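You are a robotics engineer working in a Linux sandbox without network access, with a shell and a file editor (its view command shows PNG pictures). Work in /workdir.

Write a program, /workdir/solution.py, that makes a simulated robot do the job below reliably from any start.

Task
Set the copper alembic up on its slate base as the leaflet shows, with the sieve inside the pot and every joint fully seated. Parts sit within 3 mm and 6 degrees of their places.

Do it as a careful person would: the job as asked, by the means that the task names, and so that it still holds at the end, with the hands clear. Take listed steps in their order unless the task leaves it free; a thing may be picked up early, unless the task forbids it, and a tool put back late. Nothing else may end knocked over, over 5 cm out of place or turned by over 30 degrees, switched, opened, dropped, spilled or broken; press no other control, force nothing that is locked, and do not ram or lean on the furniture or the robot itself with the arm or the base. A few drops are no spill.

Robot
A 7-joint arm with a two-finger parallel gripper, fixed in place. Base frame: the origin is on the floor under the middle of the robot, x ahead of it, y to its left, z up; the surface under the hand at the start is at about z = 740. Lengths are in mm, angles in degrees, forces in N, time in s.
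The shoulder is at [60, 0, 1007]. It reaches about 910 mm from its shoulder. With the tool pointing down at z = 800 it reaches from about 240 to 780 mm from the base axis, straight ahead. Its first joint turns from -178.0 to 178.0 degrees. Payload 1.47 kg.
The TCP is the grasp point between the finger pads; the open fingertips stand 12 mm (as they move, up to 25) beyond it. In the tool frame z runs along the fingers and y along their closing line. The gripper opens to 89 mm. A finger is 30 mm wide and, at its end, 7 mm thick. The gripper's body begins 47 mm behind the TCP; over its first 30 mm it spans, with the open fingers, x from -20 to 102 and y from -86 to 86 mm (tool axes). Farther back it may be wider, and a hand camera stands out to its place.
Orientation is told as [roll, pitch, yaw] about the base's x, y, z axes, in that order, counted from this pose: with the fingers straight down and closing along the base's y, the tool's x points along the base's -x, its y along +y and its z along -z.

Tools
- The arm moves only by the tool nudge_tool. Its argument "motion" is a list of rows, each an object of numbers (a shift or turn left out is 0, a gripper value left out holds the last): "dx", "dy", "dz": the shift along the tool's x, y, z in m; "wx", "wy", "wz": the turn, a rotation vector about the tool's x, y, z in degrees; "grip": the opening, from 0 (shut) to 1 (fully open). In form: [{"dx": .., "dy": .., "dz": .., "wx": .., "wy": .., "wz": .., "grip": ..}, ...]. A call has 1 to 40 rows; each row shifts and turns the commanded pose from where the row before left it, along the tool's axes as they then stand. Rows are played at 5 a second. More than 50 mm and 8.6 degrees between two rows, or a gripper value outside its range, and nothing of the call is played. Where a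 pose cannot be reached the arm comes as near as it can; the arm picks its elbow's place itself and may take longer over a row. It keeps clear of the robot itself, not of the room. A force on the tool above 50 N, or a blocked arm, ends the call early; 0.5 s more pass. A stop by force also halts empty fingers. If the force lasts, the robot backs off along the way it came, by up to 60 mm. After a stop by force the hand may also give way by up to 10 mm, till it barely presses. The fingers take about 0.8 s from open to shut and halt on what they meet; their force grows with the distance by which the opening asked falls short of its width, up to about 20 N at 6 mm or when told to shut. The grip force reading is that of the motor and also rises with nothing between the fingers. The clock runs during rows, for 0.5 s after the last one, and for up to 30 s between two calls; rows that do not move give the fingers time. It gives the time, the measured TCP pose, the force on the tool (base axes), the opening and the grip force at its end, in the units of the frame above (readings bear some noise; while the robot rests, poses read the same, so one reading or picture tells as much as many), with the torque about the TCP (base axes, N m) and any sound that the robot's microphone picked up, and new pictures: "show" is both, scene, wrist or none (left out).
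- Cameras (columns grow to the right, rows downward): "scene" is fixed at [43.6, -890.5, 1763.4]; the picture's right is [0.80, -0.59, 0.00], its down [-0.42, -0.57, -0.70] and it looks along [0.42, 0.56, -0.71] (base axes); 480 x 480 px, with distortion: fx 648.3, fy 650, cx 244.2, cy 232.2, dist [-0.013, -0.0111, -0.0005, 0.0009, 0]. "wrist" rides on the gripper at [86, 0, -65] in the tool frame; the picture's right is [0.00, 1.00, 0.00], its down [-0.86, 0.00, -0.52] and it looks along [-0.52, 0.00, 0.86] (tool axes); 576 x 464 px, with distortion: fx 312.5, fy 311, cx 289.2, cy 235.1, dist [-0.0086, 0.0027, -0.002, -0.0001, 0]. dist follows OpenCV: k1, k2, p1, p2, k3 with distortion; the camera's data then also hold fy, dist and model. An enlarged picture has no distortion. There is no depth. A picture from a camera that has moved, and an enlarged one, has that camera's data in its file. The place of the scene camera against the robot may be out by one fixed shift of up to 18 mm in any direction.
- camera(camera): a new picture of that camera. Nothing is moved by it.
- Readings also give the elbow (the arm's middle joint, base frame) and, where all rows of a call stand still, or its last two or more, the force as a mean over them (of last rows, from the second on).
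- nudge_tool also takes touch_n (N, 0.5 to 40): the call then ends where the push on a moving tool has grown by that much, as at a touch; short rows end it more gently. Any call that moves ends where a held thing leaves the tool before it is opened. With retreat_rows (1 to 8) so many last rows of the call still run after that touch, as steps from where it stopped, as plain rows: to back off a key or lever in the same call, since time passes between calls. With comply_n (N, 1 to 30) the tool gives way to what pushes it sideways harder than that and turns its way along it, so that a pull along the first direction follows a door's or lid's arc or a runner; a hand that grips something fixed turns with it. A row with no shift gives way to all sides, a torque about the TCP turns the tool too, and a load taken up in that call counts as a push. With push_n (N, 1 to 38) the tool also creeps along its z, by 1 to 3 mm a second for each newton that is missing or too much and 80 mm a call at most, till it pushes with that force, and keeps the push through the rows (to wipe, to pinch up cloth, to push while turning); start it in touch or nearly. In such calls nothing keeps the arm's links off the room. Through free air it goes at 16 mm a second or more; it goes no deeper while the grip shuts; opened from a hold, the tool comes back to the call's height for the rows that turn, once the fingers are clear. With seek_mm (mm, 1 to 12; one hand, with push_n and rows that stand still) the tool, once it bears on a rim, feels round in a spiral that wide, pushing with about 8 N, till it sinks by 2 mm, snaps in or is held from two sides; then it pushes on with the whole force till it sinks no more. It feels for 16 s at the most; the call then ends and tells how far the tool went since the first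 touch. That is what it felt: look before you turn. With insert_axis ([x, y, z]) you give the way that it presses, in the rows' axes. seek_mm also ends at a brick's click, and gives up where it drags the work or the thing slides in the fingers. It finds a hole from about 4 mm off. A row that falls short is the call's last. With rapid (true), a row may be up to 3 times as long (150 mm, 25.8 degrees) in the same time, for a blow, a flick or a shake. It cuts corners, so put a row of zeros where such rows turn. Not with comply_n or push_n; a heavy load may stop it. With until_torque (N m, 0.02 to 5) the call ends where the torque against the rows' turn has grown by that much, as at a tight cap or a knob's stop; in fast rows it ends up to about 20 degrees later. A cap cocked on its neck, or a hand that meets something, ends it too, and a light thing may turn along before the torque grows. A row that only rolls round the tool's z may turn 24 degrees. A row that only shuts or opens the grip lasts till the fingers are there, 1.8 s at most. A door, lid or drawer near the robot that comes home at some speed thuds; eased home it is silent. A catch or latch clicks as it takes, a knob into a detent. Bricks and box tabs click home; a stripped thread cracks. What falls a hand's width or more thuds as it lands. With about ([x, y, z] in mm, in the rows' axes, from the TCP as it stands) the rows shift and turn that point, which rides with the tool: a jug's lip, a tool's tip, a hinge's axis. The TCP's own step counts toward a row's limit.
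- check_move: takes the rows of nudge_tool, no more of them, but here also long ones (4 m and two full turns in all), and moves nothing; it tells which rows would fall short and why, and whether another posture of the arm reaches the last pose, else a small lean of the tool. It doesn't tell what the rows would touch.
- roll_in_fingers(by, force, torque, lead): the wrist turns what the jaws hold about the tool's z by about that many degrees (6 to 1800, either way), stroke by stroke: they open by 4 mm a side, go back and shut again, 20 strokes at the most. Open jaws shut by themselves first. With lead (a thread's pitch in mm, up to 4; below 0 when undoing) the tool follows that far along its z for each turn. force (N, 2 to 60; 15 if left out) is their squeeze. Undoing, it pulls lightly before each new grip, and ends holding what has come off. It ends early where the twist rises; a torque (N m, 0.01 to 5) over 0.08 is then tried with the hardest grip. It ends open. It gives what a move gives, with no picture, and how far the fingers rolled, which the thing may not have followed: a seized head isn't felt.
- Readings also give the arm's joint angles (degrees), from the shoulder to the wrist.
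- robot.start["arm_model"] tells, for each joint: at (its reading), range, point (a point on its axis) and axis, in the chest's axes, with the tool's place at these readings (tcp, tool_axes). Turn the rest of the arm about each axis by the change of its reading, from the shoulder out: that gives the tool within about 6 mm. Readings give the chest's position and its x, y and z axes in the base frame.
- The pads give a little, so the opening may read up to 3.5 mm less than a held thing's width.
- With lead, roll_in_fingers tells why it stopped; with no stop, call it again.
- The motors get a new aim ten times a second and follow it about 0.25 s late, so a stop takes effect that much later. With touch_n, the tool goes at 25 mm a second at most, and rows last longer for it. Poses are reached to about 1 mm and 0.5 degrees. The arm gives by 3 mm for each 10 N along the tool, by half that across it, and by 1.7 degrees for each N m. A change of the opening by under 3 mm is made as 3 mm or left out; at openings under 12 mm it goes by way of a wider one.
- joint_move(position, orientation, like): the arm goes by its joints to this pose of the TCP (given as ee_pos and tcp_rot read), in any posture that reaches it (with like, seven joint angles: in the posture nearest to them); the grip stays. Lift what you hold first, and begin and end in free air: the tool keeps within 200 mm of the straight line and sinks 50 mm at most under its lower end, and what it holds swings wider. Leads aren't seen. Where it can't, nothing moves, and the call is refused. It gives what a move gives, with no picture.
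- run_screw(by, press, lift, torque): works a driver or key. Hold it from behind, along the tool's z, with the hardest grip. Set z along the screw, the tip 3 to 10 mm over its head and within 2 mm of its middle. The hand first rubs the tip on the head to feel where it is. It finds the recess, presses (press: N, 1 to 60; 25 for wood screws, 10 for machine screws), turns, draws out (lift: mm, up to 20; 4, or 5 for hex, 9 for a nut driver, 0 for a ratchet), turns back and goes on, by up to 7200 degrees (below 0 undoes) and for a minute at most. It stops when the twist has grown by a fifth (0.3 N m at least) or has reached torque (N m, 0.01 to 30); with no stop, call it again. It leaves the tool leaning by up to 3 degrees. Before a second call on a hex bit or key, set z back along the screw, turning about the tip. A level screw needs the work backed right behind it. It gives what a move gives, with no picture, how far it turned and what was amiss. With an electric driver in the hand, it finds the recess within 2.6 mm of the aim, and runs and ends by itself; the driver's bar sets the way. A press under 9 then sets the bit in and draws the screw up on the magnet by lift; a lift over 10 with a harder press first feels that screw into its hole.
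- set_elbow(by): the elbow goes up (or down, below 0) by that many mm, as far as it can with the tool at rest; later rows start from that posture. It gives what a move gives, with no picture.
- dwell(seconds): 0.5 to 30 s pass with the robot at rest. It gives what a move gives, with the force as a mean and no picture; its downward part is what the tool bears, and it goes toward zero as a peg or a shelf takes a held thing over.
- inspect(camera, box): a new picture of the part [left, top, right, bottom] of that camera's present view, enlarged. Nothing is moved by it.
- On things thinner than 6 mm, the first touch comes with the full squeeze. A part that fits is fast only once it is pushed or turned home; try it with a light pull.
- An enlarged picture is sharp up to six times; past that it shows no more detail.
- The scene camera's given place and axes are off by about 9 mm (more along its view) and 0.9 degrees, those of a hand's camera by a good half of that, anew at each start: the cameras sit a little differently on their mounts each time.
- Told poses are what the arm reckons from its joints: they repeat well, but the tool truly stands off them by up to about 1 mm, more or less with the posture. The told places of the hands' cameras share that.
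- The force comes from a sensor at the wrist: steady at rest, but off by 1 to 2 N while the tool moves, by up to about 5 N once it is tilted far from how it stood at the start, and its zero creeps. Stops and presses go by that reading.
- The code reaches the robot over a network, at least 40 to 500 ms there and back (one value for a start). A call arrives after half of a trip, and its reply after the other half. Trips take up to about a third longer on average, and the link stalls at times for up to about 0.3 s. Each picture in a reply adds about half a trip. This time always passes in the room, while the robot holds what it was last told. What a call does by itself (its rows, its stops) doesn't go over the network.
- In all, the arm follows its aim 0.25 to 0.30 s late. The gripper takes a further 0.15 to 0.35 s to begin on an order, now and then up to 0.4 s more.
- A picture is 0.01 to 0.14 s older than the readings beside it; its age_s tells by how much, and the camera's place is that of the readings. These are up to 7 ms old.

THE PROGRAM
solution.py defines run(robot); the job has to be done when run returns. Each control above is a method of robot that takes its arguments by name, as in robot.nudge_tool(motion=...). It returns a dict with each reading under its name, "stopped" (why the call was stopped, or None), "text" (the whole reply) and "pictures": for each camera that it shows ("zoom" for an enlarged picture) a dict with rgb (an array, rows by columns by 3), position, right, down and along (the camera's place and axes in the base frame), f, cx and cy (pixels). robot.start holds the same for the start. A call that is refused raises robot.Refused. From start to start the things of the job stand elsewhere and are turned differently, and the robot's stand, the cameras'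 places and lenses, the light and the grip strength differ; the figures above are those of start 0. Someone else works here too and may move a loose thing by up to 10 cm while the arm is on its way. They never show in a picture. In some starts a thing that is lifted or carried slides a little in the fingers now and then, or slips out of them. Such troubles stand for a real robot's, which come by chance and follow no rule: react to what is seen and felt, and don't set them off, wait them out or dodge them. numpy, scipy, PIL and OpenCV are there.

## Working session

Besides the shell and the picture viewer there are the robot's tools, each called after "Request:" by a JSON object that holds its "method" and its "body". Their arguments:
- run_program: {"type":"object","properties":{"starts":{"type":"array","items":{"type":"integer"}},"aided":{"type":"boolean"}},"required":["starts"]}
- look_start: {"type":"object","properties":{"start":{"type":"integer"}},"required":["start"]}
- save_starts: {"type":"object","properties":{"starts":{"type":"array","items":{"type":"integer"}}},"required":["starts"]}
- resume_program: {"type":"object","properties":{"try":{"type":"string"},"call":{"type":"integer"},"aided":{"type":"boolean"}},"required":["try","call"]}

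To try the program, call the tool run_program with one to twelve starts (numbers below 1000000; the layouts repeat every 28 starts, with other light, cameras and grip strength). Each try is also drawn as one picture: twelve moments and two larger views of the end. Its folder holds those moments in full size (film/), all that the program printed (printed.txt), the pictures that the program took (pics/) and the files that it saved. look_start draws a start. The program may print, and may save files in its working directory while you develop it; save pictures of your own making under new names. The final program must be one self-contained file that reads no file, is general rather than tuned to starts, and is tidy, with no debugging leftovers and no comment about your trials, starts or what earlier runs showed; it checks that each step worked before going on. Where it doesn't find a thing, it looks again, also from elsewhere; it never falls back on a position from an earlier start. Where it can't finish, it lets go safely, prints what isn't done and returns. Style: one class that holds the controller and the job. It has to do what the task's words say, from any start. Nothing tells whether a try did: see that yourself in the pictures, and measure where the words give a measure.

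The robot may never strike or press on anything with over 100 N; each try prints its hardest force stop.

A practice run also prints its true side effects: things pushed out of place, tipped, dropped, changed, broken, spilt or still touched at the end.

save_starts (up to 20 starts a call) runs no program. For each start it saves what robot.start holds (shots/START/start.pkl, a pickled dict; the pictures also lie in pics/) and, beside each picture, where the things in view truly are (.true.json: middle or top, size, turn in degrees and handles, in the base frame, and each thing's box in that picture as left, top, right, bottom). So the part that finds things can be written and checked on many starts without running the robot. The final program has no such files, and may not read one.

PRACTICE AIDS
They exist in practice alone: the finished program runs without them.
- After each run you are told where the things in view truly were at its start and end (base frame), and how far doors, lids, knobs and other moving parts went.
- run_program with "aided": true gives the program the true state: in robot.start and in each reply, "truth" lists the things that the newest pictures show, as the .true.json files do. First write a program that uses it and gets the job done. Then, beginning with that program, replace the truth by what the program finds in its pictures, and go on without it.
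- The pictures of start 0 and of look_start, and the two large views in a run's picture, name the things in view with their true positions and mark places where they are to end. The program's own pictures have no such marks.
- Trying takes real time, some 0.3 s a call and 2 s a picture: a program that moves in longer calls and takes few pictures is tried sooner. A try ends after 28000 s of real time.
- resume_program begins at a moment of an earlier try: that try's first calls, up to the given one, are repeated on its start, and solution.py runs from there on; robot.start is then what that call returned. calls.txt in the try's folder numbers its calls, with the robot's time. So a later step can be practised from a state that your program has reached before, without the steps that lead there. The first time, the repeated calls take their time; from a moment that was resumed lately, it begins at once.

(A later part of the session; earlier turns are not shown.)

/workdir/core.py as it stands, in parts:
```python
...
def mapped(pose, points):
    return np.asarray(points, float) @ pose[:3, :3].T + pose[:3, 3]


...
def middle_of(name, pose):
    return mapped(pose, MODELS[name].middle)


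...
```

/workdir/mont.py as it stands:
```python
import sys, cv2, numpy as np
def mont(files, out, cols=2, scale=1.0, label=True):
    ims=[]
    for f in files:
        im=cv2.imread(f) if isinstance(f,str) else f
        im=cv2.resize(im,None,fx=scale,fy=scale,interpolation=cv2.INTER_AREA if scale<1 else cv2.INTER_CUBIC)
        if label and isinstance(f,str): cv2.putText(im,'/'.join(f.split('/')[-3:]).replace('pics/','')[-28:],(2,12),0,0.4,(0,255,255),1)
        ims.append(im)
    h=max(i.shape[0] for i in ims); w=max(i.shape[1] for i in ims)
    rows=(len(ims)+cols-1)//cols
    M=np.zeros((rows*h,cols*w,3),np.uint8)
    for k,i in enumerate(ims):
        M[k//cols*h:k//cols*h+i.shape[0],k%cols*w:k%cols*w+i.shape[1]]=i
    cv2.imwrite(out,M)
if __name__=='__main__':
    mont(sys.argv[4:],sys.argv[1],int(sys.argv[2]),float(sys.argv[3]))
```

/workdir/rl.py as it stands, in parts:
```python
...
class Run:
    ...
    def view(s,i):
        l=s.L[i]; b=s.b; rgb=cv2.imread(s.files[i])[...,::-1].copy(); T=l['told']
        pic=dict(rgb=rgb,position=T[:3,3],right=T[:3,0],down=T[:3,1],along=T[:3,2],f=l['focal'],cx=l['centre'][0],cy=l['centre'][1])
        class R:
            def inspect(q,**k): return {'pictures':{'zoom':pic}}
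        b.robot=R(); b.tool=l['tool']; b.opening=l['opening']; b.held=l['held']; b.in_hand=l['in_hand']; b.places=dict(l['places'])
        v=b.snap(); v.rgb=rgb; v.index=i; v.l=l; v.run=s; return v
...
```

```bash
cd /workdir && sed -n 1260,1601p core.py; cat dev_tail.py
```

```text
        rolls, compass = [spin(yaw) for yaw in range(0, 360, 15)], [spin(yaw) for yaw in range(0, 360, 90)]
        if name in ("neck", "thermometer") and "rest" in self.places:
            seat = self.places["rest"] @ IN_REST[name]
            if name == "neck":
                yield Record(poses=[seat], on=[], below=[], depth=20, joint=30, grips=part.grips)
            else:
                yield Record(poses=[seat @ roll for roll in rolls], on=["rest"], below=["rest"], depth=20, joint=10,
                             grips=part.grips)
        if name == "neck":  # flat with the side up that faces the robot, or leaning so that it sinks down that way
            ways = [[set_on_table(name, turn @ tilt(slope) @ roll @ tilt(0, -90)) for turn in compass for roll in rolls]
                    for slope in (0, 45, 60, 75)]
        else:
            poses = [pose for pose in attitudes(name) if lean(pose) < 140]
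            poses[1:1] = [set_on_table(name, tilt(slant)) for slant in getattr(part, "tipped", ())]
            ways = [[turn @ pose @ roll for turn in compass[:1 if lean(pose) < 1 or name == "coil" else 4]
                     for roll in rolls] for pose in poses]
        present = self.places[name] if name in self.places else self.tool @ self.in_hand
        ways.append([set_on_table(name, roll @ frame(turn=turn_of(present))) for roll in rolls])
        spot = frame(self.clear_spot(name)) @ spin(bearing(-self.places["slate"][:3, 1]))
        for poses in ways:
            yield Record(poses=[spot @ pose for pose in poses], on=[], below=[], depth=10, joint=10, grips=part.grips)

    def holds(self, name, grips, pitch):
        """The grips with this pitch that suit the way in which a part stands or lies."""
        pose = self.places[name]
        yaws = np.arange(0, 360, 15)
        if name == "neck" and lean(pose) < 10:
            return [hold(*grips, yaw, pitch) for yaw in (0, 180)]
        if name == "neck":
            holds = tube_holds(pose, pitch) if abs(pitch) < 50 else []
        elif lean(pose) > 160:
            return [foot_hold(PARTS[name], yaw, pitch) for yaw in yaws]
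        else:
            if lean(pose) > 20:
                yaws = bearing(pose[2, :3]) + np.array([0, -18, 18, -36, 36, 180, 162, 198, 144, 216])
            holds = [hold(*grips, yaw, pitch) for yaw in yaws]
        for grip in holds:
            shallower = np.clip(0.3 - self.finger_room(pose @ grip.tool, grip.width), 0, min(8, 0.7 * grip.width))
            grip.tool = inv(pose) @ raised(pose @ grip.tool, shallower)
        return holds

    def finger_room(self, tool, width):
        """How much lower the fingertips may go before they are too near the floor."""
        tips = mapped(tool, fingertips(width))
        return (tips[:, 2] - self.floor(tips)).min() - min(4, width / 6)

    def plan_taking(self, name, grips, target):
        """Poses above, at and after the best of the grips, or None."""
        pose, rise, beneath = self.places[name], LIFT, []
        if self.near_seat(name, pose):
            rise, beneath = LIFT + PARTS[name].depth, bearers(name)
        options = []
        for grip in grips:
            grasp = pose @ grip.tool
            if lean(grasp) > 118 and self.finger_room(grasp, grip.width) > 0:
                back = 55 + max(skin_of(name, pose)[:, 2].max() - grasp[2, 3], 0)
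                poses = [grasp @ frame((0, 0, -back)), grasp, raised(grasp, rise)]
                cost = 0.3 * (180 - lean(grasp)) + 30 * abs(grasp[2, 1])
                if len(target.poses) == 1:
                    poses.append(target.poses[0] @ grip.tool)
                    cost += 25 * (grip.tool[0, 0] > 0) + 0.2 * abs(grip.tool[0, 3]) + 20 * (1 - abs(grip.tool[1, 1]))
                options.append((cost, poses, grip))
        if not options:
            return None
        spot = np.mean([poses[1][:3, 3] for _, poses, _ in options], axis=0)
        return self.choose(options, grips[0].width + self.gape, self.obstacles([name], beneath, spot))

    def plan_setting(self, name, target, in_hand, width):
        """Poses above, at and after the target, or None."""
        goals = [seat @ inv(in_hand) for seat in target.poses]
        upmost = max(map(lean, goals))
        options = [(0.3 * (upmost - lean(goal)),
                    [raised(goal, target.depth + HOVER), goal, drawn_off(goal, target.poses[index])], index)
                   for index, goal in enumerate(goals) if self.finger_room(goal, width) > 0]
        spot = np.mean(goals, axis=0)[:3, 3]
        return self.choose(options, width + self.gape, self.obstacles([name], target.below, spot))

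    def plan(self, name, target):
        """The way to take a part that also lets it be set on the target, or None."""
        slant = lean(self.places[name]) * (name != "neck")
        slant = 180 - slant if slant > 160 else slant
        best = None
        for pitch in sorted(PITCHES, key=lambda pitch: abs(abs(pitch) - slant)):
            for grips in target.grips[:None if min(slant, abs(pitch)) > 55 else 1]:
                extra = 10 * (pitch > 70) + 25 * (abs(pitch) > 110)
                if best and best.cost < extra + 0.3 * abs(abs(pitch) - slant):
                    continue
                taking = self.plan_taking(name, self.holds(name, grips, pitch), target)
                setting = taking and self.plan_setting(name, target, inv(taking.tag.tool), taking.tag.width)
                if setting:
                    taking.cost += extra + setting.cost
                    best = taking if best is None or taking.cost < best.cost else best
        return best

    def hemmed_in(self):
        """The loose parts that will be hard to take when their turn comes, the towers being in the way."""
        now, names = dict(self.places), []
        for name in itertools.chain(*STEPS):
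            if name in self.places and name not in self.done and name != "neck":
                plan = self.plan(name, self.home(name))
                if plan is None or plan.room < TIGHT:
                    names.append((name, plan.room if plan else 0))
            self.places[name] = self.home(name).poses[0]
        self.places = now
        return names

    # ------------------------------------------------------------ handling

    def take(self, name, plan):
        """Grips a part and lifts it. False if it isn't in the hand afterwards."""
        grip = plan.tag
        self.grip(grip.width + self.gape)
        top = middle_of(name, self.places[name]) * (1, 1, 0) + UP * skin_of(name, self.places[name])[:, 2].max()
        if not self.look_closely(name, top, plan.poses[1]) or not self.sharpen(name):
            return False
        grasp = self.places[name] @ grip.tool
        above = grasp @ inv(plan.poses[1]) @ plan.poses[0]
        if not self.travel(above, plan.angles[0]) or not self.is_at(name, self.places[name]):
            return False
        if self.slide(grasp, pace=3, touch_n=5):
            self.settle(grasp)
            if self.is_at(name, self.places[name]):
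                self.grip(0)
                if abs(self.opening - grip.width + 1) < 4:
                    return self.lift(name, grip, (plan.poses[2] - plan.poses[1])[2, 3])
                self.grip(grip.width + self.gape)
        self.slide(above, pace=8)
        return False

    def is_at(self, name, pose):
        """Whether a picture shows the part at this pose."""
        middle, view = middle_of(name, pose), self.snap(skin_of(name, pose))
        seen, support = self.fit(name, pose, [view], (2, 2, 1, 1, 1, 1), frame(middle))
        return support > 0.25 and norm(middle_of(name, seen) - middle) < 4

    def lift(self, name, grip, rise):
        """Notes how the part sits between the pads, which have centred and squared it, and lifts it."""
        pose = inv(self.tool) @ self.places.pop(name)
        pose = frame(turn=np.degrees(np.cross((pose @ grip.tool)[:3, 1], (0, 1, 0)))) @ pose
        pose[1, 3] -= (pose @ grip.tool)[1, 3]
        self.held, self.held_width, self.in_hand, self.seen_in_hand = name, grip.width, pose, pose
        view = self.snap(skin_of(name, self.tool @ pose))
        self.seen_in_hand = self.fit_in_hand(view, (1, 0.5, 1, 0.4, 1, 0.4))[0]
        self.slide(raised(self.aim, rise), pace=6)
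        return self.held is not None

    def fit_in_hand(self, view, slack):
        """How the part is seen to sit in the hand; slack is told about the pads, with z as near down as may be."""
        down = np.degrees(np.arctan2(-self.tool[2, 0], -self.tool[2, 2]))
        pads = self.tool @ frame((0, 0, fingertip(self.held_width) - 8), (0, down, 0))
        pose, support = self.fit(self.held, self.tool @ self.seen_in_hand, [view], slack, pads, 2.5 * max(slack[:3]))
        return inv(self.tool) @ pose, support

    def follow_slide(self):
        """Takes into account how far the part has slid in the fingers, if it clearly has; mostly it slides down."""
        name, seen = self.held, self.seen_in_hand
        view = self.snap(skin_of(name, self.tool @ seen), 12)
        best = self.support(name, self.tool @ seen, [view])
        slides = [((0, 0, down, 0, 0, 0), 0.05) for down in (1.5, 4, 9)]
        slides += [((far, 0, far, 0, 1.5 * far, 0), 0.12) for far in (2, 8)]
        slides += [((4, 0.5, 4, 8, 8, 8), 0.12)] * (name == "neck")
        for slack, gain in slides:
            pose, support = self.fit_in_hand(view, slack)
            shift = middle_of(name, self.tool @ pose) - middle_of(name, self.tool @ self.seen_in_hand)
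            merit = support - 0.05 * norm(shift[:2]) * (name != "neck")
            if merit > best + gain:
                seen, best = pose, merit
        self.in_hand, self.seen_in_hand = seen @ inv(self.seen_in_hand) @ self.in_hand, seen

    def lower(self, goal):
        """Lowers the tool by touch till it sinks no more; gives how far above the goal that is."""
        force = 5
        while force < 12 and self.held:
            height = self.tool[2, 3]
            untouched = self.slide(raised(self.aim, goal[2, 3] - 6 - self.aim[2, 3]), pace=1.2, touch_n=force)
            if untouched or self.tool[2, 3] < goal[2, 3] + 1:
                break
            force += 4 * (height - self.tool[2, 3] < 0.7)
        return self.tool[2, 3] - goal[2, 3]

    def sight_bearers(self, name, target, tool):
        """Measures what a part is to be set on, part in hand. False if that isn't where it was."""
        for below in target.on:
            spot = mapped(self.places[below], mouth(below, name))
            if self.look_closely(below, spot, tool) and self.held and not self.sharpen(below, spot, 2):
                return False
        return self.held is not None

    def insert(self, seat, target, angles):
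        """Lowers the part in the hand onto the seat. True if it is felt to be home, else it is drawn out again."""
        if not self.travel(raised(seat @ inv(self.in_hand), target.depth + HOVER), angles) or not self.held:
            return False
        self.follow_slide()
        goal = seat @ inv(self.in_hand)
        if self.slide(raised(goal, target.depth + 5), pace=3, touch_n=5):
            self.settle(raised(goal, target.depth + 5))
            if -5 < self.lower(goal) < target.joint / 2 and self.held:
                return True
        self.slide(raised(self.aim, goal[2, 3] + target.depth + HOVER + 5 - self.aim[2, 3]), pace=4)
        return False

    def put(self, name, where):
        """Sets the part in the hand on its seat and lets go once it is felt to be home."""
        for offset in ((0, 0), (0, 0), (1.7, 0), (-1.7, 0), (0, 1.7), (0, -1.7)):
            if not self.held:
                break
            self.follow_slide()
            target = where()
            plan = self.plan_setting(name, target, self.in_hand, self.held_width)
            if plan is None or not (any(offset) or self.sight_bearers(name, target, plan.poses[1])):
                break
            seat = frame((*offset, 0)) @ where().poses[plan.tag]
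            if self.insert(seat, target, plan.angles[0]):
                return self.let_go(name, seat)
        return False

    def let_go(self, name, seat):
        """Opens the fingers, draws the hand off and sees that the part stays on its seat."""
        self.places[name], self.held = seat, None
        self.grip(self.held_width + self.gape)
        self.slide(drawn_off(self.aim, seat), pace=8)
        self.grip(FULL_OPENING)
        if self.sharpen(name, slack=2) and norm((self.places[name] - seat)[:3, 3]) < 3:
            return True
        self.places[name] = seat
        return lean(seat) < 20 and self.is_home(name)

    def set_down(self):
        """Gets rid of the part in the hand: on a berth, or else by touch on a clear spot of the table."""
        name = self.held
        for target in self.berths(name):
            self.put(name, lambda: target)
        if self.held:
            spot = frame(self.clear_spot(name) + 120 * UP)
            relative = frame(-middle_of(name, self.tool @ self.in_hand)) @ self.tool
            self.go_to_best([(0.1 * abs(yaw), spot @ spin(yaw) @ relative) for yaw in range(-180, 180, 30)])
            self.slide(raised(self.aim, self.table - self.aim[2, 3]), pace=4, touch_n=4)
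            self.last_seen[name], self.held = self.tool[:3, 3], None
            self.grip(self.held_width + GAPE)

    def set_aside(self, name, room=0):
        """Moves a part to where it is easy to take, if there is more room for that than given."""
        for target in self.berths(name):
            plan = self.plan(name, target)
            if plan and plan.room > room + 3:
                moved = self.take(name, plan) and self.put(name, lambda: target)
                if not moved:
                    self.recover(name)
                return True
        return False

    def make_room(self, name):
        """Moves a loose part that stands close to this one out of the way."""
        def distance(other):
            return norm(middle_of(other, self.places[other]) - middle_of(name, self.places[name]))

        others = [other for other in self.places if other in PARTS and other not in (name, "neck", *self.done)]
        return any(self.set_aside(other) for other in sorted(others, key=distance) if distance(other) < 130)

    def recover(self, name):
        """After a mishap with a part: frees the hand and finds out anew how things stand."""
        if self.held:
            self.set_down()
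        self.slide(raised(self.aim, np.clip(self.table + 330 - self.aim[2, 3], 0, 80)), pace=6, touch_n=8)
        self.grip(FULL_OPENING)
        if name in self.places:
            self.forget(name)
        self.check_towers()
        self.look_again()

    # ------------------------------------------------------------ the steps

    def due(self):
        """The parts that the first unfinished step of the leaflet still lacks."""
        lacking = [[name for name in step if name not in self.done] for step in STEPS]
        return next(filter(None, lacking), [])

    def way_of(self, name):
        """A spot on a loose part's way to the slate."""
        return 0.7 * middle_of(name, self.places[name]) + 0.3 * self.places["slate"][:3, 3]

    def install(self, name, elsewhere):
        """Does the next thing that brings a part nearer to being home; if told so, it first moves it elsewhere."""
        if name not in self.places or self.review(self.look_down(self.way_of(name), 430)):
            self.look_again()
        if name not in self.places:
            return
        plan = self.plan(name, self.home(name))
        room = plan.room if plan and not elsewhere else 0
        if room < TIGHT and not (plan and name == "neck") and self.set_aside(name, room):
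            return
        if plan is None:
            if not self.make_room(name):
                self.recover(name)
        elif self.take(name, plan) and self.put(name, lambda: self.home(name)):
            self.done.append(name)
        else:
            self.recover(name)

    def difficulty(self, name):
        plan = name in self.places and self.plan(name, self.home(name))
        return plan.cost if plan else np.inf

    def prepare(self):
        """Finds everything. False if there is no slate."""
        if not self.find_slate():
            return False
        self.survey()
        return True

    def assemble(self):
        """Goes through the steps; before each part it moves what would be hemmed in later."""
        tries, moves = collections.Counter(), collections.Counter()
        while self.due() and min(tries[name] for name in self.due()) < TRIES:
            self.unrest, self.gape = 0.0, GAPE
            for name, room in self.hemmed_in():
                if name in self.places and moves[name] < 3:
                    moves[name] += self.set_aside(name, room)
            name = min((name for name in self.due() if tries[name] < TRIES), key=self.difficulty, default=None)
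            if name:
                self.unrest = 8.0 * max(tries[name] - 1, 0)
                self.gape = NARROW_GAPE if tries[name] % 3 == 2 else GAPE
                tries[name] += 1
                self.install(name, elsewhere=tries[name] == TRIES // 2)
            if not self.due():
                self.check_towers()

    def build(self):
        try:
            if self.prepare():
                self.assemble()
        except self.robot.Refused as refusal:
            print(f"The robot refused a move: {refusal}")
            if self.held:
                self.set_down()
            self.slide(raised(self.tool, 80), pace=6, touch_n=8)
        missing = [name for name in PARTS if name not in self.done]
        print("Not set up: " + ", ".join(missing) if missing else "The alembic is set up.")


def run(robot):
    AlembicBuilder(robot).build()

# ======================= development wrapper
import pickle, traceback, time, re, base64, zlib
NAMES={'spirit burner':'burner','glass receiver':'receiver','black stove':'stove','brass stand':'stand','copper pot':'pot','plant sieve':'sieve','copper column':'column','onion dome':'dome','cooling bucket':'bucket','cooling coil':'coil','swan neck':'neck','dial thermometer':'thermometer','slate alembic base':'slate','alembic leaflet':'leaflet','coffee bean jar':'jar'}
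DBG=open('dbg.txt','w')
def say(*a): print(*a,file=DBG,flush=True)
def r1(v): return np.round(np.array(v,float),1).tolist()
class Spy:
    def __init__(s,robot): s.r=robot; s.start=robot.start; s.Refused=robot.Refused; s.truth={}; s.n=0; s.t=0; s.fresh={}; s.mine=None; s.eat(robot.start)
    def eat(s,r):
        s.t=r.get('time',s.t); s.q=r.get('joint angles',getattr(s,'q',None))
        if r.get('truth'):
            s.fresh={NAMES.get(t['name'],t['name']):t for t in r['truth']}
            for n,t in s.fresh.items():
                if n in MODELS and n in s.truth and n!=s.mine and norm(np.subtract(t['centre'],s.truth[n]['centre']))>3: say('   NOTE moved',n,'call',s.n,s.truth[n]['centre'],'->',t['centre'],'tilt',t.get('tilt'))
            s.truth.update(s.fresh)
    def __getattr__(s,k):
        def f(**kw):
            try: r=getattr(s.r,k)(**kw)
            except s.Refused as x: say('   NOTE refused',k,s.n,str(x)[:300],'now',r1(s.q),'like',r1(kw.get('like',0))); raise
            s.n+=1; s.eat(r)
            if k=='joint_move': say('   joint_move',s.n,'like',r1(kw['like']),'got',r['joint angles'])
            if k=='nudge_tool' and re.search('short|near as|reach|could not',r['text']): say('   short',s.n,r['text'][:260].replace('\n',' / '),r['joint angles'])
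            if r.get('stopped') and 'as much as was asked' not in r['stopped']: say('   STOP',s.n,k,r['stopped'],'F',r.get('force'),'w',r.get('grip_width'))
            if 'sound' in r.get('text','').lower() : say('   SOUND',s.n,[l for l in r['text'].split('\n') if 'sound' in l.lower()])
            return r
        return f
class Dev(AlembicBuilder):
    def __init__(s,robot):
        s.log=[]; s.stack=[]; spy=Spy(robot)
        if STATE:
            S=pickle.loads(zlib.decompress(base64.b64decode(STATE)))
            S=min(S,key=lambda S:abs(S['time']-robot.start['time'])); spy.start=S['start']; spy.n=S['call']
        super().__init__(spy)
        if STATE:
            s.note(robot.start); s.aim=s.tool
            for k in ('skew','places','done','table','table_colour','clutter'): setattr(s,k,S[k])
            s.surveys=1; s.prepare=lambda: True
    def tr(s,n,pose):
        t=s.robot.fresh.get(n)
        if not t or n not in PARTS: return ''
        return f"err {r1(mapped(pose,(0,0,PARTS[n].height/2))-t['centre'])} tilt {lean(pose):.1f}/{t['tilt']}"
    def snap(s,*a,**k):
        v=super().snap(*a,**k); v.index=len(s.log)
        s.log.append(dict(tool=s.tool,opening=s.opening,held=s.held,in_hand=s.in_hand,places=dict(s.places),skew=s.skew,stack=list(s.stack),truth=s.robot.fresh,call=s.robot.n,done=list(s.done),told=v.told,focal=v.focal,centre=v.centre))
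        return v
    def fit(s,name,pose,views,*a,**k):
        p,u=super().fit(name,pose,views,*a,**k)
        if s.stack and s.stack[-1][0] in ('sharpen','is_at') or s.stack and s.stack[-1][0]=='review' and u<0.25:
            m=MODELS[name].middle
            d=mapped(p,m)-mapped(pose,m)
            say('  '*len(s.stack),'fit',name,[v.index for v in views],f'u{u:.2f} d',r1(d@s.tool[:3,:3] if s.held==name else d),r1(turn_of(p@inv(pose))),s.tr(name,p))
        return p,u
    def examine(s,name,pose,views):
        p,u=super().examine(name,pose,views); m=MODELS[name].middle
        if s.stack[-1][0]=='is_home': say('  '*len(s.stack),'home',name,[v.index for v in views],f'u{u:.2f} d',r1(mapped(p,m)-mapped(pose,m)),s.tr(name,p))
        return p,u
def search(s,names,*a,**k):
    before=set(s.places); AlembicBuilder.search(s,names,*a,**k)
    for n in s.places:
        if n in before: continue
        t=s.robot.truth.get(n); p=s.places[n]
        e=norm((mapped(p,(0,0,MODELS[n].height/2))-t['centre'])[:2]) if t and (n in PARTS or n=='jar') else 0
        say('  '*len(s.stack),'found',n,f'e{e:.0f} lean{lean(p):.0f}/{t and t.get("tilt")} at {r1(middle_of(n,p))}','NOTE wrong' if e>5 else '')
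Dev.search=search
def traced(name):
    base=getattr(AlembicBuilder,name)
    def f(s,*a,**k):
        tag=a[0] if a and isinstance(a[0],str) else ''
        quiet=name in QUIET
        if not quiet: say('  '*len(s.stack)+f'> {name} {tag} call {s.robot.n} t {s.robot.t:.0f}')
        s.stack.append((name,tag)); old=s.in_hand
        if name=='lift': s.robot.mine=tag
        if name in('take','recover'): s.robot.mine=s.held
        try: r=base(s,*a,**k)
        finally: s.stack.pop()
        if name=='plan': x=r and f'w{r.tag.width} lean{180-lean(r.poses[1]):.0f} set{180-lean(r.tag.tool):.0f} r{r.room:.0f} c{r.cost:.0f} q{np.round(r.angles[1]).tolist()}'
        elif name=='slide':
            if 'touch_n' in k and not r: say('  '*len(s.stack)+f'  touch: {r} off goal {r1((s.tool-a[0])[:3,3])} F {r1(s.force)} call {s.robot.n}')
            return r
        elif name=='lower':
            say('  '*len(s.stack)+f'  gap {r:.1f} drift {r1((s.tool-a[0])[:2,3])} call {s.robot.n}'); return r
        elif name=='review':
            if r: say('  '*len(s.stack)+f'  NOTE review gone {r} view {len(s.log)-1}')
            return r
        elif name=='settle_doubt':
            b=a[0]; say('  '*len(s.stack)+f'  doubt {b.name} -> m{b.merit:.2f} c{b.colour:.2f} lean{lean(b.pose):.0f} '+s.tr(b.name,b.pose)); return r
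        elif name=='lift':
            t=s.log[-1]['truth'].get(tag); s.t0=t and mapped(inv(s.log[-1]['tool']),t['centre'])
            say('  '*len(s.stack)+f'  grip bias {r1((s.seen_in_hand-s.in_hand)[:3,3])} {r1(turn_of(s.seen_in_hand@inv(s.in_hand)))} w{s.opening} {r}'); return r
        elif name=='follow_slide':
            t=s.robot.fresh.get(s.held); c=(0,0,PARTS[s.held].height/2)
            say('  '*len(s.stack)+f'  slid {r1(mapped(s.in_hand,c)-mapped(old,c))} {r1(turn_of(s.in_hand@inv(old)))} view {len(s.log)-1} true {r1(mapped(inv(s.tool),t["centre"])-s.t0) if t and s.t0 is not None else [0]} '+s.tr(s.held,s.tool@s.in_hand)); return r
        elif name=='recover': return r
        else: x=r if isinstance(r,(bool,np.bool_,list,type(None),str)) else ''
        if name=='plan' and s.stack[-1:] and s.stack[-1][0] not in('install','set_aside'): return r
        if not quiet or not r or name=='plan': say('  '*len(s.stack)+f'< {name} {tag} {x} w{s.opening}')
        if name=='calibrate': say('   skew',r1(s.skew[:3,3]),np.round(turn_of(s.skew),2),'slate',r1(s.places['slate'][:3,3]),bearing(s.places['slate'][:3,0]).round(2))
        return r
    setattr(Dev,name,f)
QUIET=('is_home','insert','sight_bearers','sharpen','lift','is_at','review','look_closely','lower','let_go','follow_slide','travel','plan','slide','swing','difficulty')
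for n in ('find_slate','calibrate','survey','look_again','hemmed_in','take','put','set_aside','install','recover','set_down','make_room','check_towers','settle_doubt')+QUIET:
    if hasattr(AlembicBuilder,n): traced(n)
DROPS={1:{'neck':0,'thermometer':0,'sieve':50},2:{'burner':50,'receiver':50,'dome':45,'neck':0},3:{'neck':0,'thermometer':0,'coil':0},4:{n:0 for n in PARTS}}.get(CHEAT,{})
plain_lift=Dev.lift
def lift(d,name,grip,rise):
    ok=plain_lift(d,name,grip,rise)
    if ok and name in DROPS and lean(d.tool)>150:
        tip=DROPS.pop(name); rng=np.random.default_rng(int(abs(d.tool[0,3])*100))
        if CHEAT==4 and rng.random()>(0.6 if name=='neck' else 0.33): return ok
        side=rng.uniform(5,60); to=unit((d.places['slate'][:3,3]-d.tool[:3,3])*(1,1,0))
        if name=='neck': side=rng.uniform(25,70); to=unit(0.5*to+rng.normal(0,0.6,3)*(1,1,0))
        goal=frame(to*side*(not tip)+UP*rng.uniform(10,90 if CHEAT==4 else 50))@d.aim
        if tip:
            opts=[(0,goal@tilt(s*tip)) for s in (1,-1)]
            d.go_to_best(opts)
        else: d.slide(goal)
        if d.held:
            d.robot.nudge_tool(motion=[{'grip':min((d.held_width+8)/FULL_OPENING,1)}]); d.grip(0)
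            d.held=None; d.last_seen[name]=d.tool[:3,3]; say('DROP',name,'side',round(side),'z',round(d.tool[2,3]),'view',len(d.log))
        return False
    return ok
Dev.lift=lift
def run(robot):
    d=Dev(robot); t=time.process_time()
    try:
        d.build()
    except Exception: say(traceback.format_exc()); print('CRASH',traceback.format_exc()[-300:])
    say('end calls',d.robot.n,'t',d.robot.t,'cpu',time.process_time()-t)
    pickle.dump(dict(log=d.log,start=dict(d.robot.start),table_colour=d.table_colour,clutter=d.clutter,skew=d.skew,places=d.places),open('log.pkl','wb'))
```

```bash
cd /workdir && cp core.py tmp/core_v8.py && cp tmp/core_v7.py solution.py && cat t52.py && cat dg.py && cat dr.py && cat rl.py && ls runs | tail -30 && ls shots | head -50
```

```text
import glob,pickle,numpy as np
from core import *
seen={}
for d in sorted(glob.glob('runs/01[457]_*')+glob.glob('runs/02[457]_*')):
    try: G=pickle.load(open(d+'/log.pkl','rb'))['log']
    except Exception as x: continue
    k=int(d.split('start')[1])%28
    F=[l['places'] for l in G if l['stack'] and l['stack'][0][0] in('install','take','set_aside')]
    if F: seen[k]=(d,F[0])
for k,(d,P) in sorted(seen.items()):
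    out=[]
    for n in P:
        if n not in PARTS: continue
        for m in P:
            if m==n or m in('slate','rest','leaflet'): continue
            T=cKDTree(skin_of(m,P[m])); g=min(T.query(skin_of(n,P[n])+UP*h)[0].min() for h in (0,5,10,20,30,45))
            if g<14: out.append(f'{n}>{m} {g:.0f}')
    if out: print(k,d[5:],out)
print(len(seen))
"""short story of a run for the given parts"""
import sys,re
parts=sys.argv[1].split(',')
for f in sys.argv[2:]:
    print('==',f); cur=''; last=''
    for l in open('runs/'+f+'/dbg.txt'):
        t=l.strip()
        if t.startswith('> install') or l.startswith('> set_aside'): cur=t.split()[2]
        if cur not in parts: continue
        if re.match(r'(< plan|DROP|found|STOP|SOUND|NOTE|gap|> set_aside|> set_down|> make_room|> survey|File|\w+Error)',t) or 'False' in t and not re.match(r'touch|< (take|put|sight)',t) or t.startswith('slid') and 'v' in parts or t.startswith('fit') and 'v' in parts:
            t=re.sub(r' w[\d.]+$| q\[.*?\]|; the commanded.*','',t)[:130]
            if t!=last: print(' ',t)
            last=t
"""drops and what came of them"""
import sys,re
for f in sys.argv[1:]:
    L=open(f+'/dbg.txt').read().split('\n'); print('==',f[-7:],open(f+'/printed.txt').read().strip()[-60:])
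    for i,l in enumerate(L):
        if l.startswith('DROP') or 'left the tool' in l:
            n=l.split()[1] if l.startswith('DROP') else [x.split()[2] for x in L[:i] if '> take' in x][-1]
            F=[re.sub(r' x[\d.]+','',x.strip()).replace('found '+n+' ','') for x in L[i:] if 'found '+n in x]
            k=sum(1 for x in L[i:] if x.startswith('> install '+n))
            print('  ',l.strip()[:36] if l.startswith('DROP') else 'REAL '+n+' '+l.split()[1],'installs',k,F[:4])
import glob,pickle,cv2,numpy as np
import core
from core import *
from offl import Fake,NAMES,pose_of,NECK_IN_REST
from mont import mont
class Run:
    def __init__(s,d):
        s.d=d; D=pickle.load(open(d+'/log.pkl','rb')); s.L=D['log']; s.b=AlembicBuilder(Fake(D['start'])); s.b.skew=D['skew']; s.end=D['places']
        s.files=sorted(glob.glob(d+'/pics/*_zoom.png'),key=lambda f:int(f.split('/')[-1].split('_')[0])); s.b.table=s.end['slate'][2,3]
        if len(s.files)==len(s.L)+1: s.files=s.files[1:]
        if len(s.files)!=len(s.L): print('count mismatch',d,len(s.files),len(s.L))
    def view(s,i):
        l=s.L[i]; b=s.b; rgb=cv2.imread(s.files[i])[...,::-1].copy(); T=l['told']
        pic=dict(rgb=rgb,position=T[:3,3],right=T[:3,0],down=T[:3,1],along=T[:3,2],f=l['focal'],cx=l['centre'][0],cy=l['centre'][1])
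        class R:
            def inspect(q,**k): return {'pictures':{'zoom':pic}}
        b.robot=R(); b.tool=l['tool']; b.opening=l['opening']; b.held=l['held']; b.in_hand=l['in_hand']; b.places=dict(l['places'])
        v=b.snap(); v.rgb=rgb; v.index=i; v.l=l; v.run=s; return v
    def survey(s): return [s.view(i) for i,l in enumerate(s.L[:24]) if l['stack'] and l['stack'][0][0]=='survey']
    def use(s,v): s.b.places=dict(v.l['places']); return s.b
def sightings(r,name,extra=True):
    """(view index, pose, kind)"""
    out=[]
    for i,l in enumerate(r.L):
        top=l['stack'][-1] if l['stack'] else ('','')
        t=l['truth'].get(name)
        if top==('sharpen',name): p=l['places'][name]; kind='look'
        elif top[0]=='still_held' and l['held']==name: p=l['tool']@l['in_hand']; kind='hand'
        elif top[0]=='extra' and extra and t and name in l['places']: p=l['places'][name]; kind='extra'
        else: continue
        if t and name in PARTS:
            d=np.array(t['centre'])-mapped(p,(0,0,PARTS[name].height/2))
            if norm(d)>12 and kind!='extra': continue
            if abs(d[2])>2.5 and kind!='hand': p=frame(d)@p
        out.append((i,p,kind))
    return out
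def crop(b,v,name,p,size=420,dots=True,pts=None):
    cam=v.told@b.skew; w=pixels(v,mapped(inv(cam),mapped(p,MODELS[name].skin if pts is None else pts)))
    H,W=v.rgb.shape[:2]; lo=np.clip(w.min(0)-8,0,[W,H]); hi=np.clip(w.max(0)+8,0,[W,H]); k=size/max((hi-lo).max(),40); o=(lo+hi)/2-size/2/k
    im=cv2.warpAffine(v.rgb[...,::-1],np.array([[k,0,-o[0]*k],[0,k,-o[1]*k]]),(size,size),flags=cv2.INTER_CUBIC)
    if im.mean()<110 or name=='stove': im=(255*(im/255.)**0.7).astype(np.uint8)
    if dots:
        _,e,_,_=b.edges_in(name,p,v)
        for x in e: cv2.circle(im,tuple(np.round((x-o)*k*8).astype(int)),7,(0,255,0),-1,cv2.LINE_AA,3)
    cv2.putText(im,f'{v.run.d[-7:]} {v.index}',(2,12),0,0.4,(255,0,0)); return im
def refit(r,name,i,p,kind):
    v=r.view(i); b=r.use(v); t=1.5*(name=='neck' or lean(p)>20)
    p2,u=b.fit(name,p,[v],(1.5,1.5,0.7,0.3,0.3,t),about=frame(mapped(p,MODELS[name].middle)),reach=3)
    return v,p2,u
if __name__=='__main__':
    import sys
    name=sys.argv[1]; ims=[]
    for a in sys.argv[2:]:
        d,idx=a.split(':'); r=Run('runs/'+d); S=sightings(r,name)
        if not idx: print(d,[(i,k) for i,p,k in S]); continue
        for i,p,k in S:
            if str(i) in idx.split(','):
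                v,p2,u=refit(r,name,i,p,k); ims.append(crop(r.b,v,name,p2))
    if ims: mont(ims,'tmp/m.png',3)
025_start69
025_start71
025_start74
025_start76
025_start82
025_start83
026_start100
026_start101
026_start102
026_start103
026_start104
026_start105
026_start106
026_start107
026_start108
026_start109
026_start110
026_start111
027_start28
027_start29
027_start30
027_start31
027_start32
027_start33
027_start34
027_start35
027_start36
027_start37
027_start38
027_start39
0
1
10
11
12
13
14
15
16
17
18
19
2
20
21
22
23
24
25
26
27
28
29
3
30
31
32
33
34
35
36
37
38
39
4
5
6
7
8
9
```

```bash
cd /workdir && export OMP_NUM_THREADS=1 && python3 t52.py; cat t45.py; cat t50.py; cat t51.py; cat t44.py; cat offl.py | head -60
```

```text
0 027_start28 ['coil>bucket 1', 'bucket>coil 1']
10 027_start38 ['sieve>coil 1', 'coil>sieve 2']
28
"""why is there no plan: per pitch, best taking plan"""
import sys,time
from rl import *
def load(d,n,k=-1):
    r=Run('runs/'+d); b=r.b; b.held=None
    D=pickle.load(open('runs/'+d+'/log.pkl','rb')); b.clutter=D['clutter']
    ls=[l for l in r.L if n in l['places'] and not l['held']]
    l=ls[k]; b.places=dict(l['places']); b.done=list(l['done'])
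    if k==-1: b.places=dict(D['places']) if n in D['places'] else b.places
    b.angles=b.postures([l['tool']])[0][0]
    return r,b
def show(p): return 'None' if not p else f'lean{180-lean(p.poses[1]):.0f} r{p.room:.0f} c{p.cost:.0f}'
if __name__=='__main__':
  for a in sys.argv[1:]:
    d,n=a.split(':'); r,b=load(d,n); sl=inv(b.places['slate'])
    print('==',a,np.round(middle_of(n,sl@b.places[n])),np.round((sl@b.places[n])[:3,:3].T,1).tolist(),'clutter',len(b.clutter),'clear',np.round(mapped(sl,b.clear_spot(n))),'robot',np.round(sl[:3,3]))
    free=Record(poses=[0,0])
    for pitch in PITCHES:
        out=[]
        for g in PARTS[n].grips:
            H=b.holds(n,g,pitch); p=b.plan_taking(n,H,free)
            if p: out.append((g,len(H),show(p),[show(b.plan_setting(n,t,inv(p.tag.tool),p.tag.width)) for t in b.berths(n)]))
        if out: print(pitch,out)
"""offline planning for the flat neck at the clear spot, both sides up"""
import sys,time
from rl import *
rng=np.random.default_rng(0)
ORDER=list(itertools.chain(*STEPS))
def show(p): return 'None' if not p else f'l{180-lean(p.poses[1]):.0f}/r{p.room:.0f}/c{p.cost:.0f}'
for d in sys.argv[1:]:
    r=Run('runs/'+d); b=r.b; b.held=None; n='neck'
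    first=[l for l in r.L if l['stack'] and l['stack'][0][0] in('install','take')][0]['places']
    b.places=dict(first); b.done=[]
    for m in ORDER[:ORDER.index(n)]: b.places[m]=b.home(m).poses[0]; b.done.append(m)
    sl=first['slate']; out=[]; t=time.time()
    for side in (-97,97):
        for yaw in (0,90,180,270):
            p=frame(b.clear_spot(n))@spin(bearing(sl[:3,0])+yaw)@set_on_table(n,tilt(0,side)); b.places[n]=p
            q=b.plan(n,b.home(n)); s=show(q)
            if not q:
                for k,target in enumerate(b.berths(n)):
                    q=b.plan(n,target)
                    if q: s=f'b{k}:'+show(q); break
            out.append(s)
    print(d[4:],np.round(sl[:2,3]),round(bearing(sl[:3,0])),' '.join(out),f'{time.time()-t:.0f}s',flush=True)
import sys
from rl import *
r=Run('runs/'+sys.argv[1]); ims=[]
for i in map(int,sys.argv[2:]):
    v=r.view(i); im=v.rgb[...,::-1].copy(); cv2.putText(im,f"{i} {v.l['stack'][-1][0]}",(4,18),0,0.6,(0,255,255),2); ims.append(im)
mont(ims,'tmp/m.png',3)
import sys
from rl import *
ims=[]
for a in sys.argv[1:]:
    d,n=a.split(':'); r=Run('runs/'+d); b=r.b
    # last enlarged views that have the part in truth
    idx=[i for i,l in enumerate(r.L) if n in l['truth']]
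    t=r.L[idx[-1]]['truth'][n]; print(d,n,{k:t[k] for k in t if k in('centre','tilt','turn')},'slate',np.round(mapped(inv(r.end['slate']),t['centre'])),'rest',np.round(mapped(inv(r.end['rest']),t['centre'])))
    best=None
    for i in idx[-30:]:
        l=r.L[i]; loc=mapped(inv(l['told']@b.skew),t['centre']); px=l['centre']+l['focal']*loc[:2]/loc[2]
        if (px>60).all() and (px<(516,404)).all():
            s=l['focal']/loc[2]
            if best is None or s>best[0]: best=(s,i,px)
    s,i,px=best; v=r.view(i); k=1.6/s
    im=cv2.warpAffine(v.rgb[...,::-1],np.array([[k,0,200-px[0]*k],[0,k,200-px[1]*k]]),(400,400),flags=cv2.INTER_CUBIC)
    cv2.putText(im,f'{d} {n} {i}',(2,14),0,0.5,(255,0,0)); ims.append(im)
mont(ims,'tmp/m.png',3)
import json,pickle,numpy as np,time,sys
import core
from core import *
NAMES={'spirit burner':'burner','glass receiver':'receiver','black stove':'stove','brass stand':'stand','copper pot':'pot','plant sieve':'sieve','copper column':'column','onion dome':'dome','cooling bucket':'bucket','cooling coil':'coil','swan neck':'neck','dial thermometer':'thermometer','slate alembic base':'slate','alembic leaflet':'leaflet'}
COIL_LYING=frame((0,0,23),(0,90,0))@frame((0,0,-56)); NECK_IN_REST=IN_REST['neck']
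class Fake:
    class Refused(Exception): pass
    def __init__(s,st): s.start=st
def truth(s):
    T={}
    for c in ('scene','wrist'):
        for t in json.load(open(f'shots/{s}/pics/000_{c}.true.json'))['things']: T[t['name']]=t
    return T
def pose_of(n,t):
    c=np.array(t['centre'],float)
    if n=='leaflet': return frame((c[0],c[1],740))@spin(t['yaw'])@frame((0,-98,0))
    if n=='coil' and t['tilt']>45: return frame((c[0],c[1],740))@spin(t['yaw']-90)@COIL_LYING
    return frame((c[0],c[1],t['foot_top_z'][0]))@spin(t['yaw'])
def world(s):
    T=truth(s%28 if s>39 else s); P={NAMES[k]:pose_of(NAMES[k],t) for k,t in T.items() if k in NAMES}
    P['slate']=P['neck']@frame((-250,-55,-21)); P['rest']=P['neck']@inv(NECK_IN_REST)
    P.setdefault('leaflet',P['slate']@frame((-20,195,0)))
    cl=[np.array(t['centre'])*[1,1,0]+[0,0,740]+np.vstack([circle(t['size'][0]/2,z) for z in (10,40,t['size'][2])]) for k,t in T.items() if 'bottle' in k]
    return P,np.vstack(cl+[np.zeros((1,3))])
def builder(s):
    b=AlembicBuilder(Fake(pickle.load(open(f'shots/{s}/start.pkl','rb')))); b.places,b.clutter=world(s); return b
if __name__=='__main__':
  for s in map(int,sys.argv[1:]):
    b=builder(s); out=f'{s:2d} '; t=time.time()
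    d=lambda p:'NONE' if p is None else f"w{p.tag.width} lean{180-lean(p.poses[1]):.0f} r{p.room:.0f} c{p.cost:.0f}"
    def aside(n,room):
        global out
        tg=b.berth(n); p=b.plan(n,tg); out+=f'|aside {n} r{room:.0f} {d(p)} '
        if p and p.room>room+3: b.places[n]=tg.poses[0]; out+='moved '
    for n,room in b.hemmed_in(): aside(n,room)
    for step in STEPS:
      for n in sorted(step,key=b.difficulty):
        p=b.plan(n,b.home(n))
        if p is None or p.room<TIGHT: aside(n,p.room if p else 0); p=b.plan(n,b.home(n))
        if p is None or p.room<20 or p.cost>30 or n=='coil': out+=f'|{n} {d(p)} '
        b.places[n]=b.home(n).poses[0]; b.done.append(n)
    print(out,f'{time.time()-t:.0f}s',flush=True)
```

```bash
cd /workdir && export OMP_NUM_THREADS=1 && cat > t54.py <<'EOF'
import sys
from rl import *
ims=[]
for d,other in (('027_start38','sieve'),('027_start28','bucket')):
    r=Run('runs/'+d); b=r.b
    F=[l['places'] for l in r.L if l['stack'] and l['stack'][0][0] in('install','take','set_aside')][0]
    sl=inv(F['slate'])
    for n in ('coil',other): print(d,n,np.round(middle_of(n,sl@F[n])),np.round((sl@F[n])[:3,2],2))
    c=(middle_of('coil',F['coil'])+middle_of(other,F[other]))/2
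    best=[]
    for i,l in enumerate(r.L[:40]):
        loc=mapped(inv(l['told']@b.skew),c); px=l['centre']+l['focal']*loc[:2]/loc[2]
        if (px>60).all() and (px<(516,404)).all(): best.append((l['focal']/loc[2],i,px))
    best.sort(key=lambda x:-x[0])
    for s,i,px in best[:3]:
        v=r.view(i); k=2.4/s
        im=cv2.warpAffine(v.rgb[...,::-1],np.array([[k,0,200-px[0]*k],[0,k,200-px[1]*k]]),(400,400),flags=cv2.INTER_CUBIC)
        cv2.putText(im,f'{d} {i}',(2,14),0,0.5,(255,0,0)); ims.append(im)
mont(ims,'tmp/m.png',3)
EOF
python3 t54.py; for d in runs/*_start10 runs/*_start38 runs/*_start66 runs/*_start0 runs/*_start28 runs/*_start56; do echo "== $d: $(tail -1 $d/printed.txt 2>/dev/null | cut -c1-80)"; grep -E "^> (install|set_aside)" $d/dbg.txt 2>/dev/null | awk '{printf "%s:%s ", substr($2,1,3),$3}' | cut -c1-250; echo; grep "NOTE moved" $d/dbg.txt 2>/dev/null | head -3; done
```

```text
027_start38 coil [ 310. -135.   24.] [ 0.34 -0.94 -0.01]
027_start38 sieve [ 292. -173.   16.] [0. 0. 1.]
027_start28 coil [ 269. -135.   23.] [-0.74 -0.68 -0.  ]
027_start28 bucket [ 326. -130.   36.] [0. 0. 1.]
== runs/012_start10: Not set up: burner, receiver, stove, stand, pot, bucket, sieve, coil, column, do

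== runs/013_start10: The alembic is set up.
ins:burner ins:receiver ins:stand ins:stove ins:bucket ins:pot ins:coil ins:sieve ins:column ins:dome ins:neck ins:thermometer 

== runs/027_start38: Not set up: sieve, column, dome, neck, thermometer
ins:burner ins:receiver ins:stand ins:stove ins:bucket ins:pot ins:coil ins:coil ins:sieve ins:sieve ins:sieve ins:sieve ins:sieve ins:sieve ins:sieve ins:sieve 

   NOTE moved sieve call 328 [579.0, 39.0, 756.0] -> [332.0, -230.0, 141.0] tilt 23
   NOTE moved sieve call 329 [332.0, -230.0, 141.0] -> [288.0, -264.0, 13.0] tilt 115
== runs/025_start66: Not set up: receiver, stove, stand, pot, bucket, sieve, coil, column, dome, neck
ins:burner ins:receiver ins:receiver ins:burner ins:receiver ins:receiver ins:receiver ins:receiver ins:receiver ins:receiver 

== runs/004_start0: [{'name': 'spirit burner', 'centre': [546.0, 139.0, 758.0], 'size': [34.0, 34.0,

== runs/005_start0: move [ 647.1 -457.5  844.9] err [2.1 2.1 4. ] [-0.23 -0.4   0.46] q [95.9, -85.3

== runs/006_start0: chest axes: [[1.0, 0.0, 0.0], [0.0, 1.0, 0.0], [0.0, 0.0, 1.0]]

== runs/010_start0: Not set up: stove, stand, pot, bucket, sieve, coil, column, dome, neck, thermome
ins:burner ins:receiver ins:stand 

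== runs/014_start0: Not set up: burner, stove, stand, pot, bucket, sieve, coil, column, dome, neck, 
set:thermometer ins:receiver ins:burner 

== runs/015_start0: The alembic is set up.
ins:receiver ins:burner ins:stove ins:stand ins:pot ins:bucket ins:sieve ins:coil ins:column ins:column ins:dome ins:dome ins:neck ins:thermometer 

   NOTE moved column call 385 [610.0, 46.0, 763.0] -> [639.0, 111.0, 763.0] tilt 0
   NOTE moved column call 386 [639.0, 111.0, 763.0] -> [649.0, 134.0, 763.0] tilt 0
   NOTE moved dome call 483 [709.0, 40.0, 774.0] -> [709.0, 40.0, 769.0] tilt 0
== runs/027_start28: Not set up: neck, thermometer
set:thermometer ins:burner set:thermometer ins:receiver set:thermometer ins:stove set:thermometer ins:stand set:thermometer ins:pot set:thermometer ins:bucket set:thermometer ins:sieve set:thermometer ins:coil set:coil set:thermometer ins:coil set:th

   NOTE moved thermometer call 596 [710.0, -502.0, 757.0] -> [732.0, -511.0, 757.0] tilt 90
== runs/024_start56: The alembic is set up.
ins:receiver ins:burner ins:stove ins:stand ins:pot ins:bucket ins:sieve ins:sieve ins:coil ins:coil ins:column ins:dome ins:neck ins:thermometer 

   NOTE moved sieve call 314 [474.0, -182.0, 756.0] -> [505.0, -234.0, 756.0] tilt 0
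```

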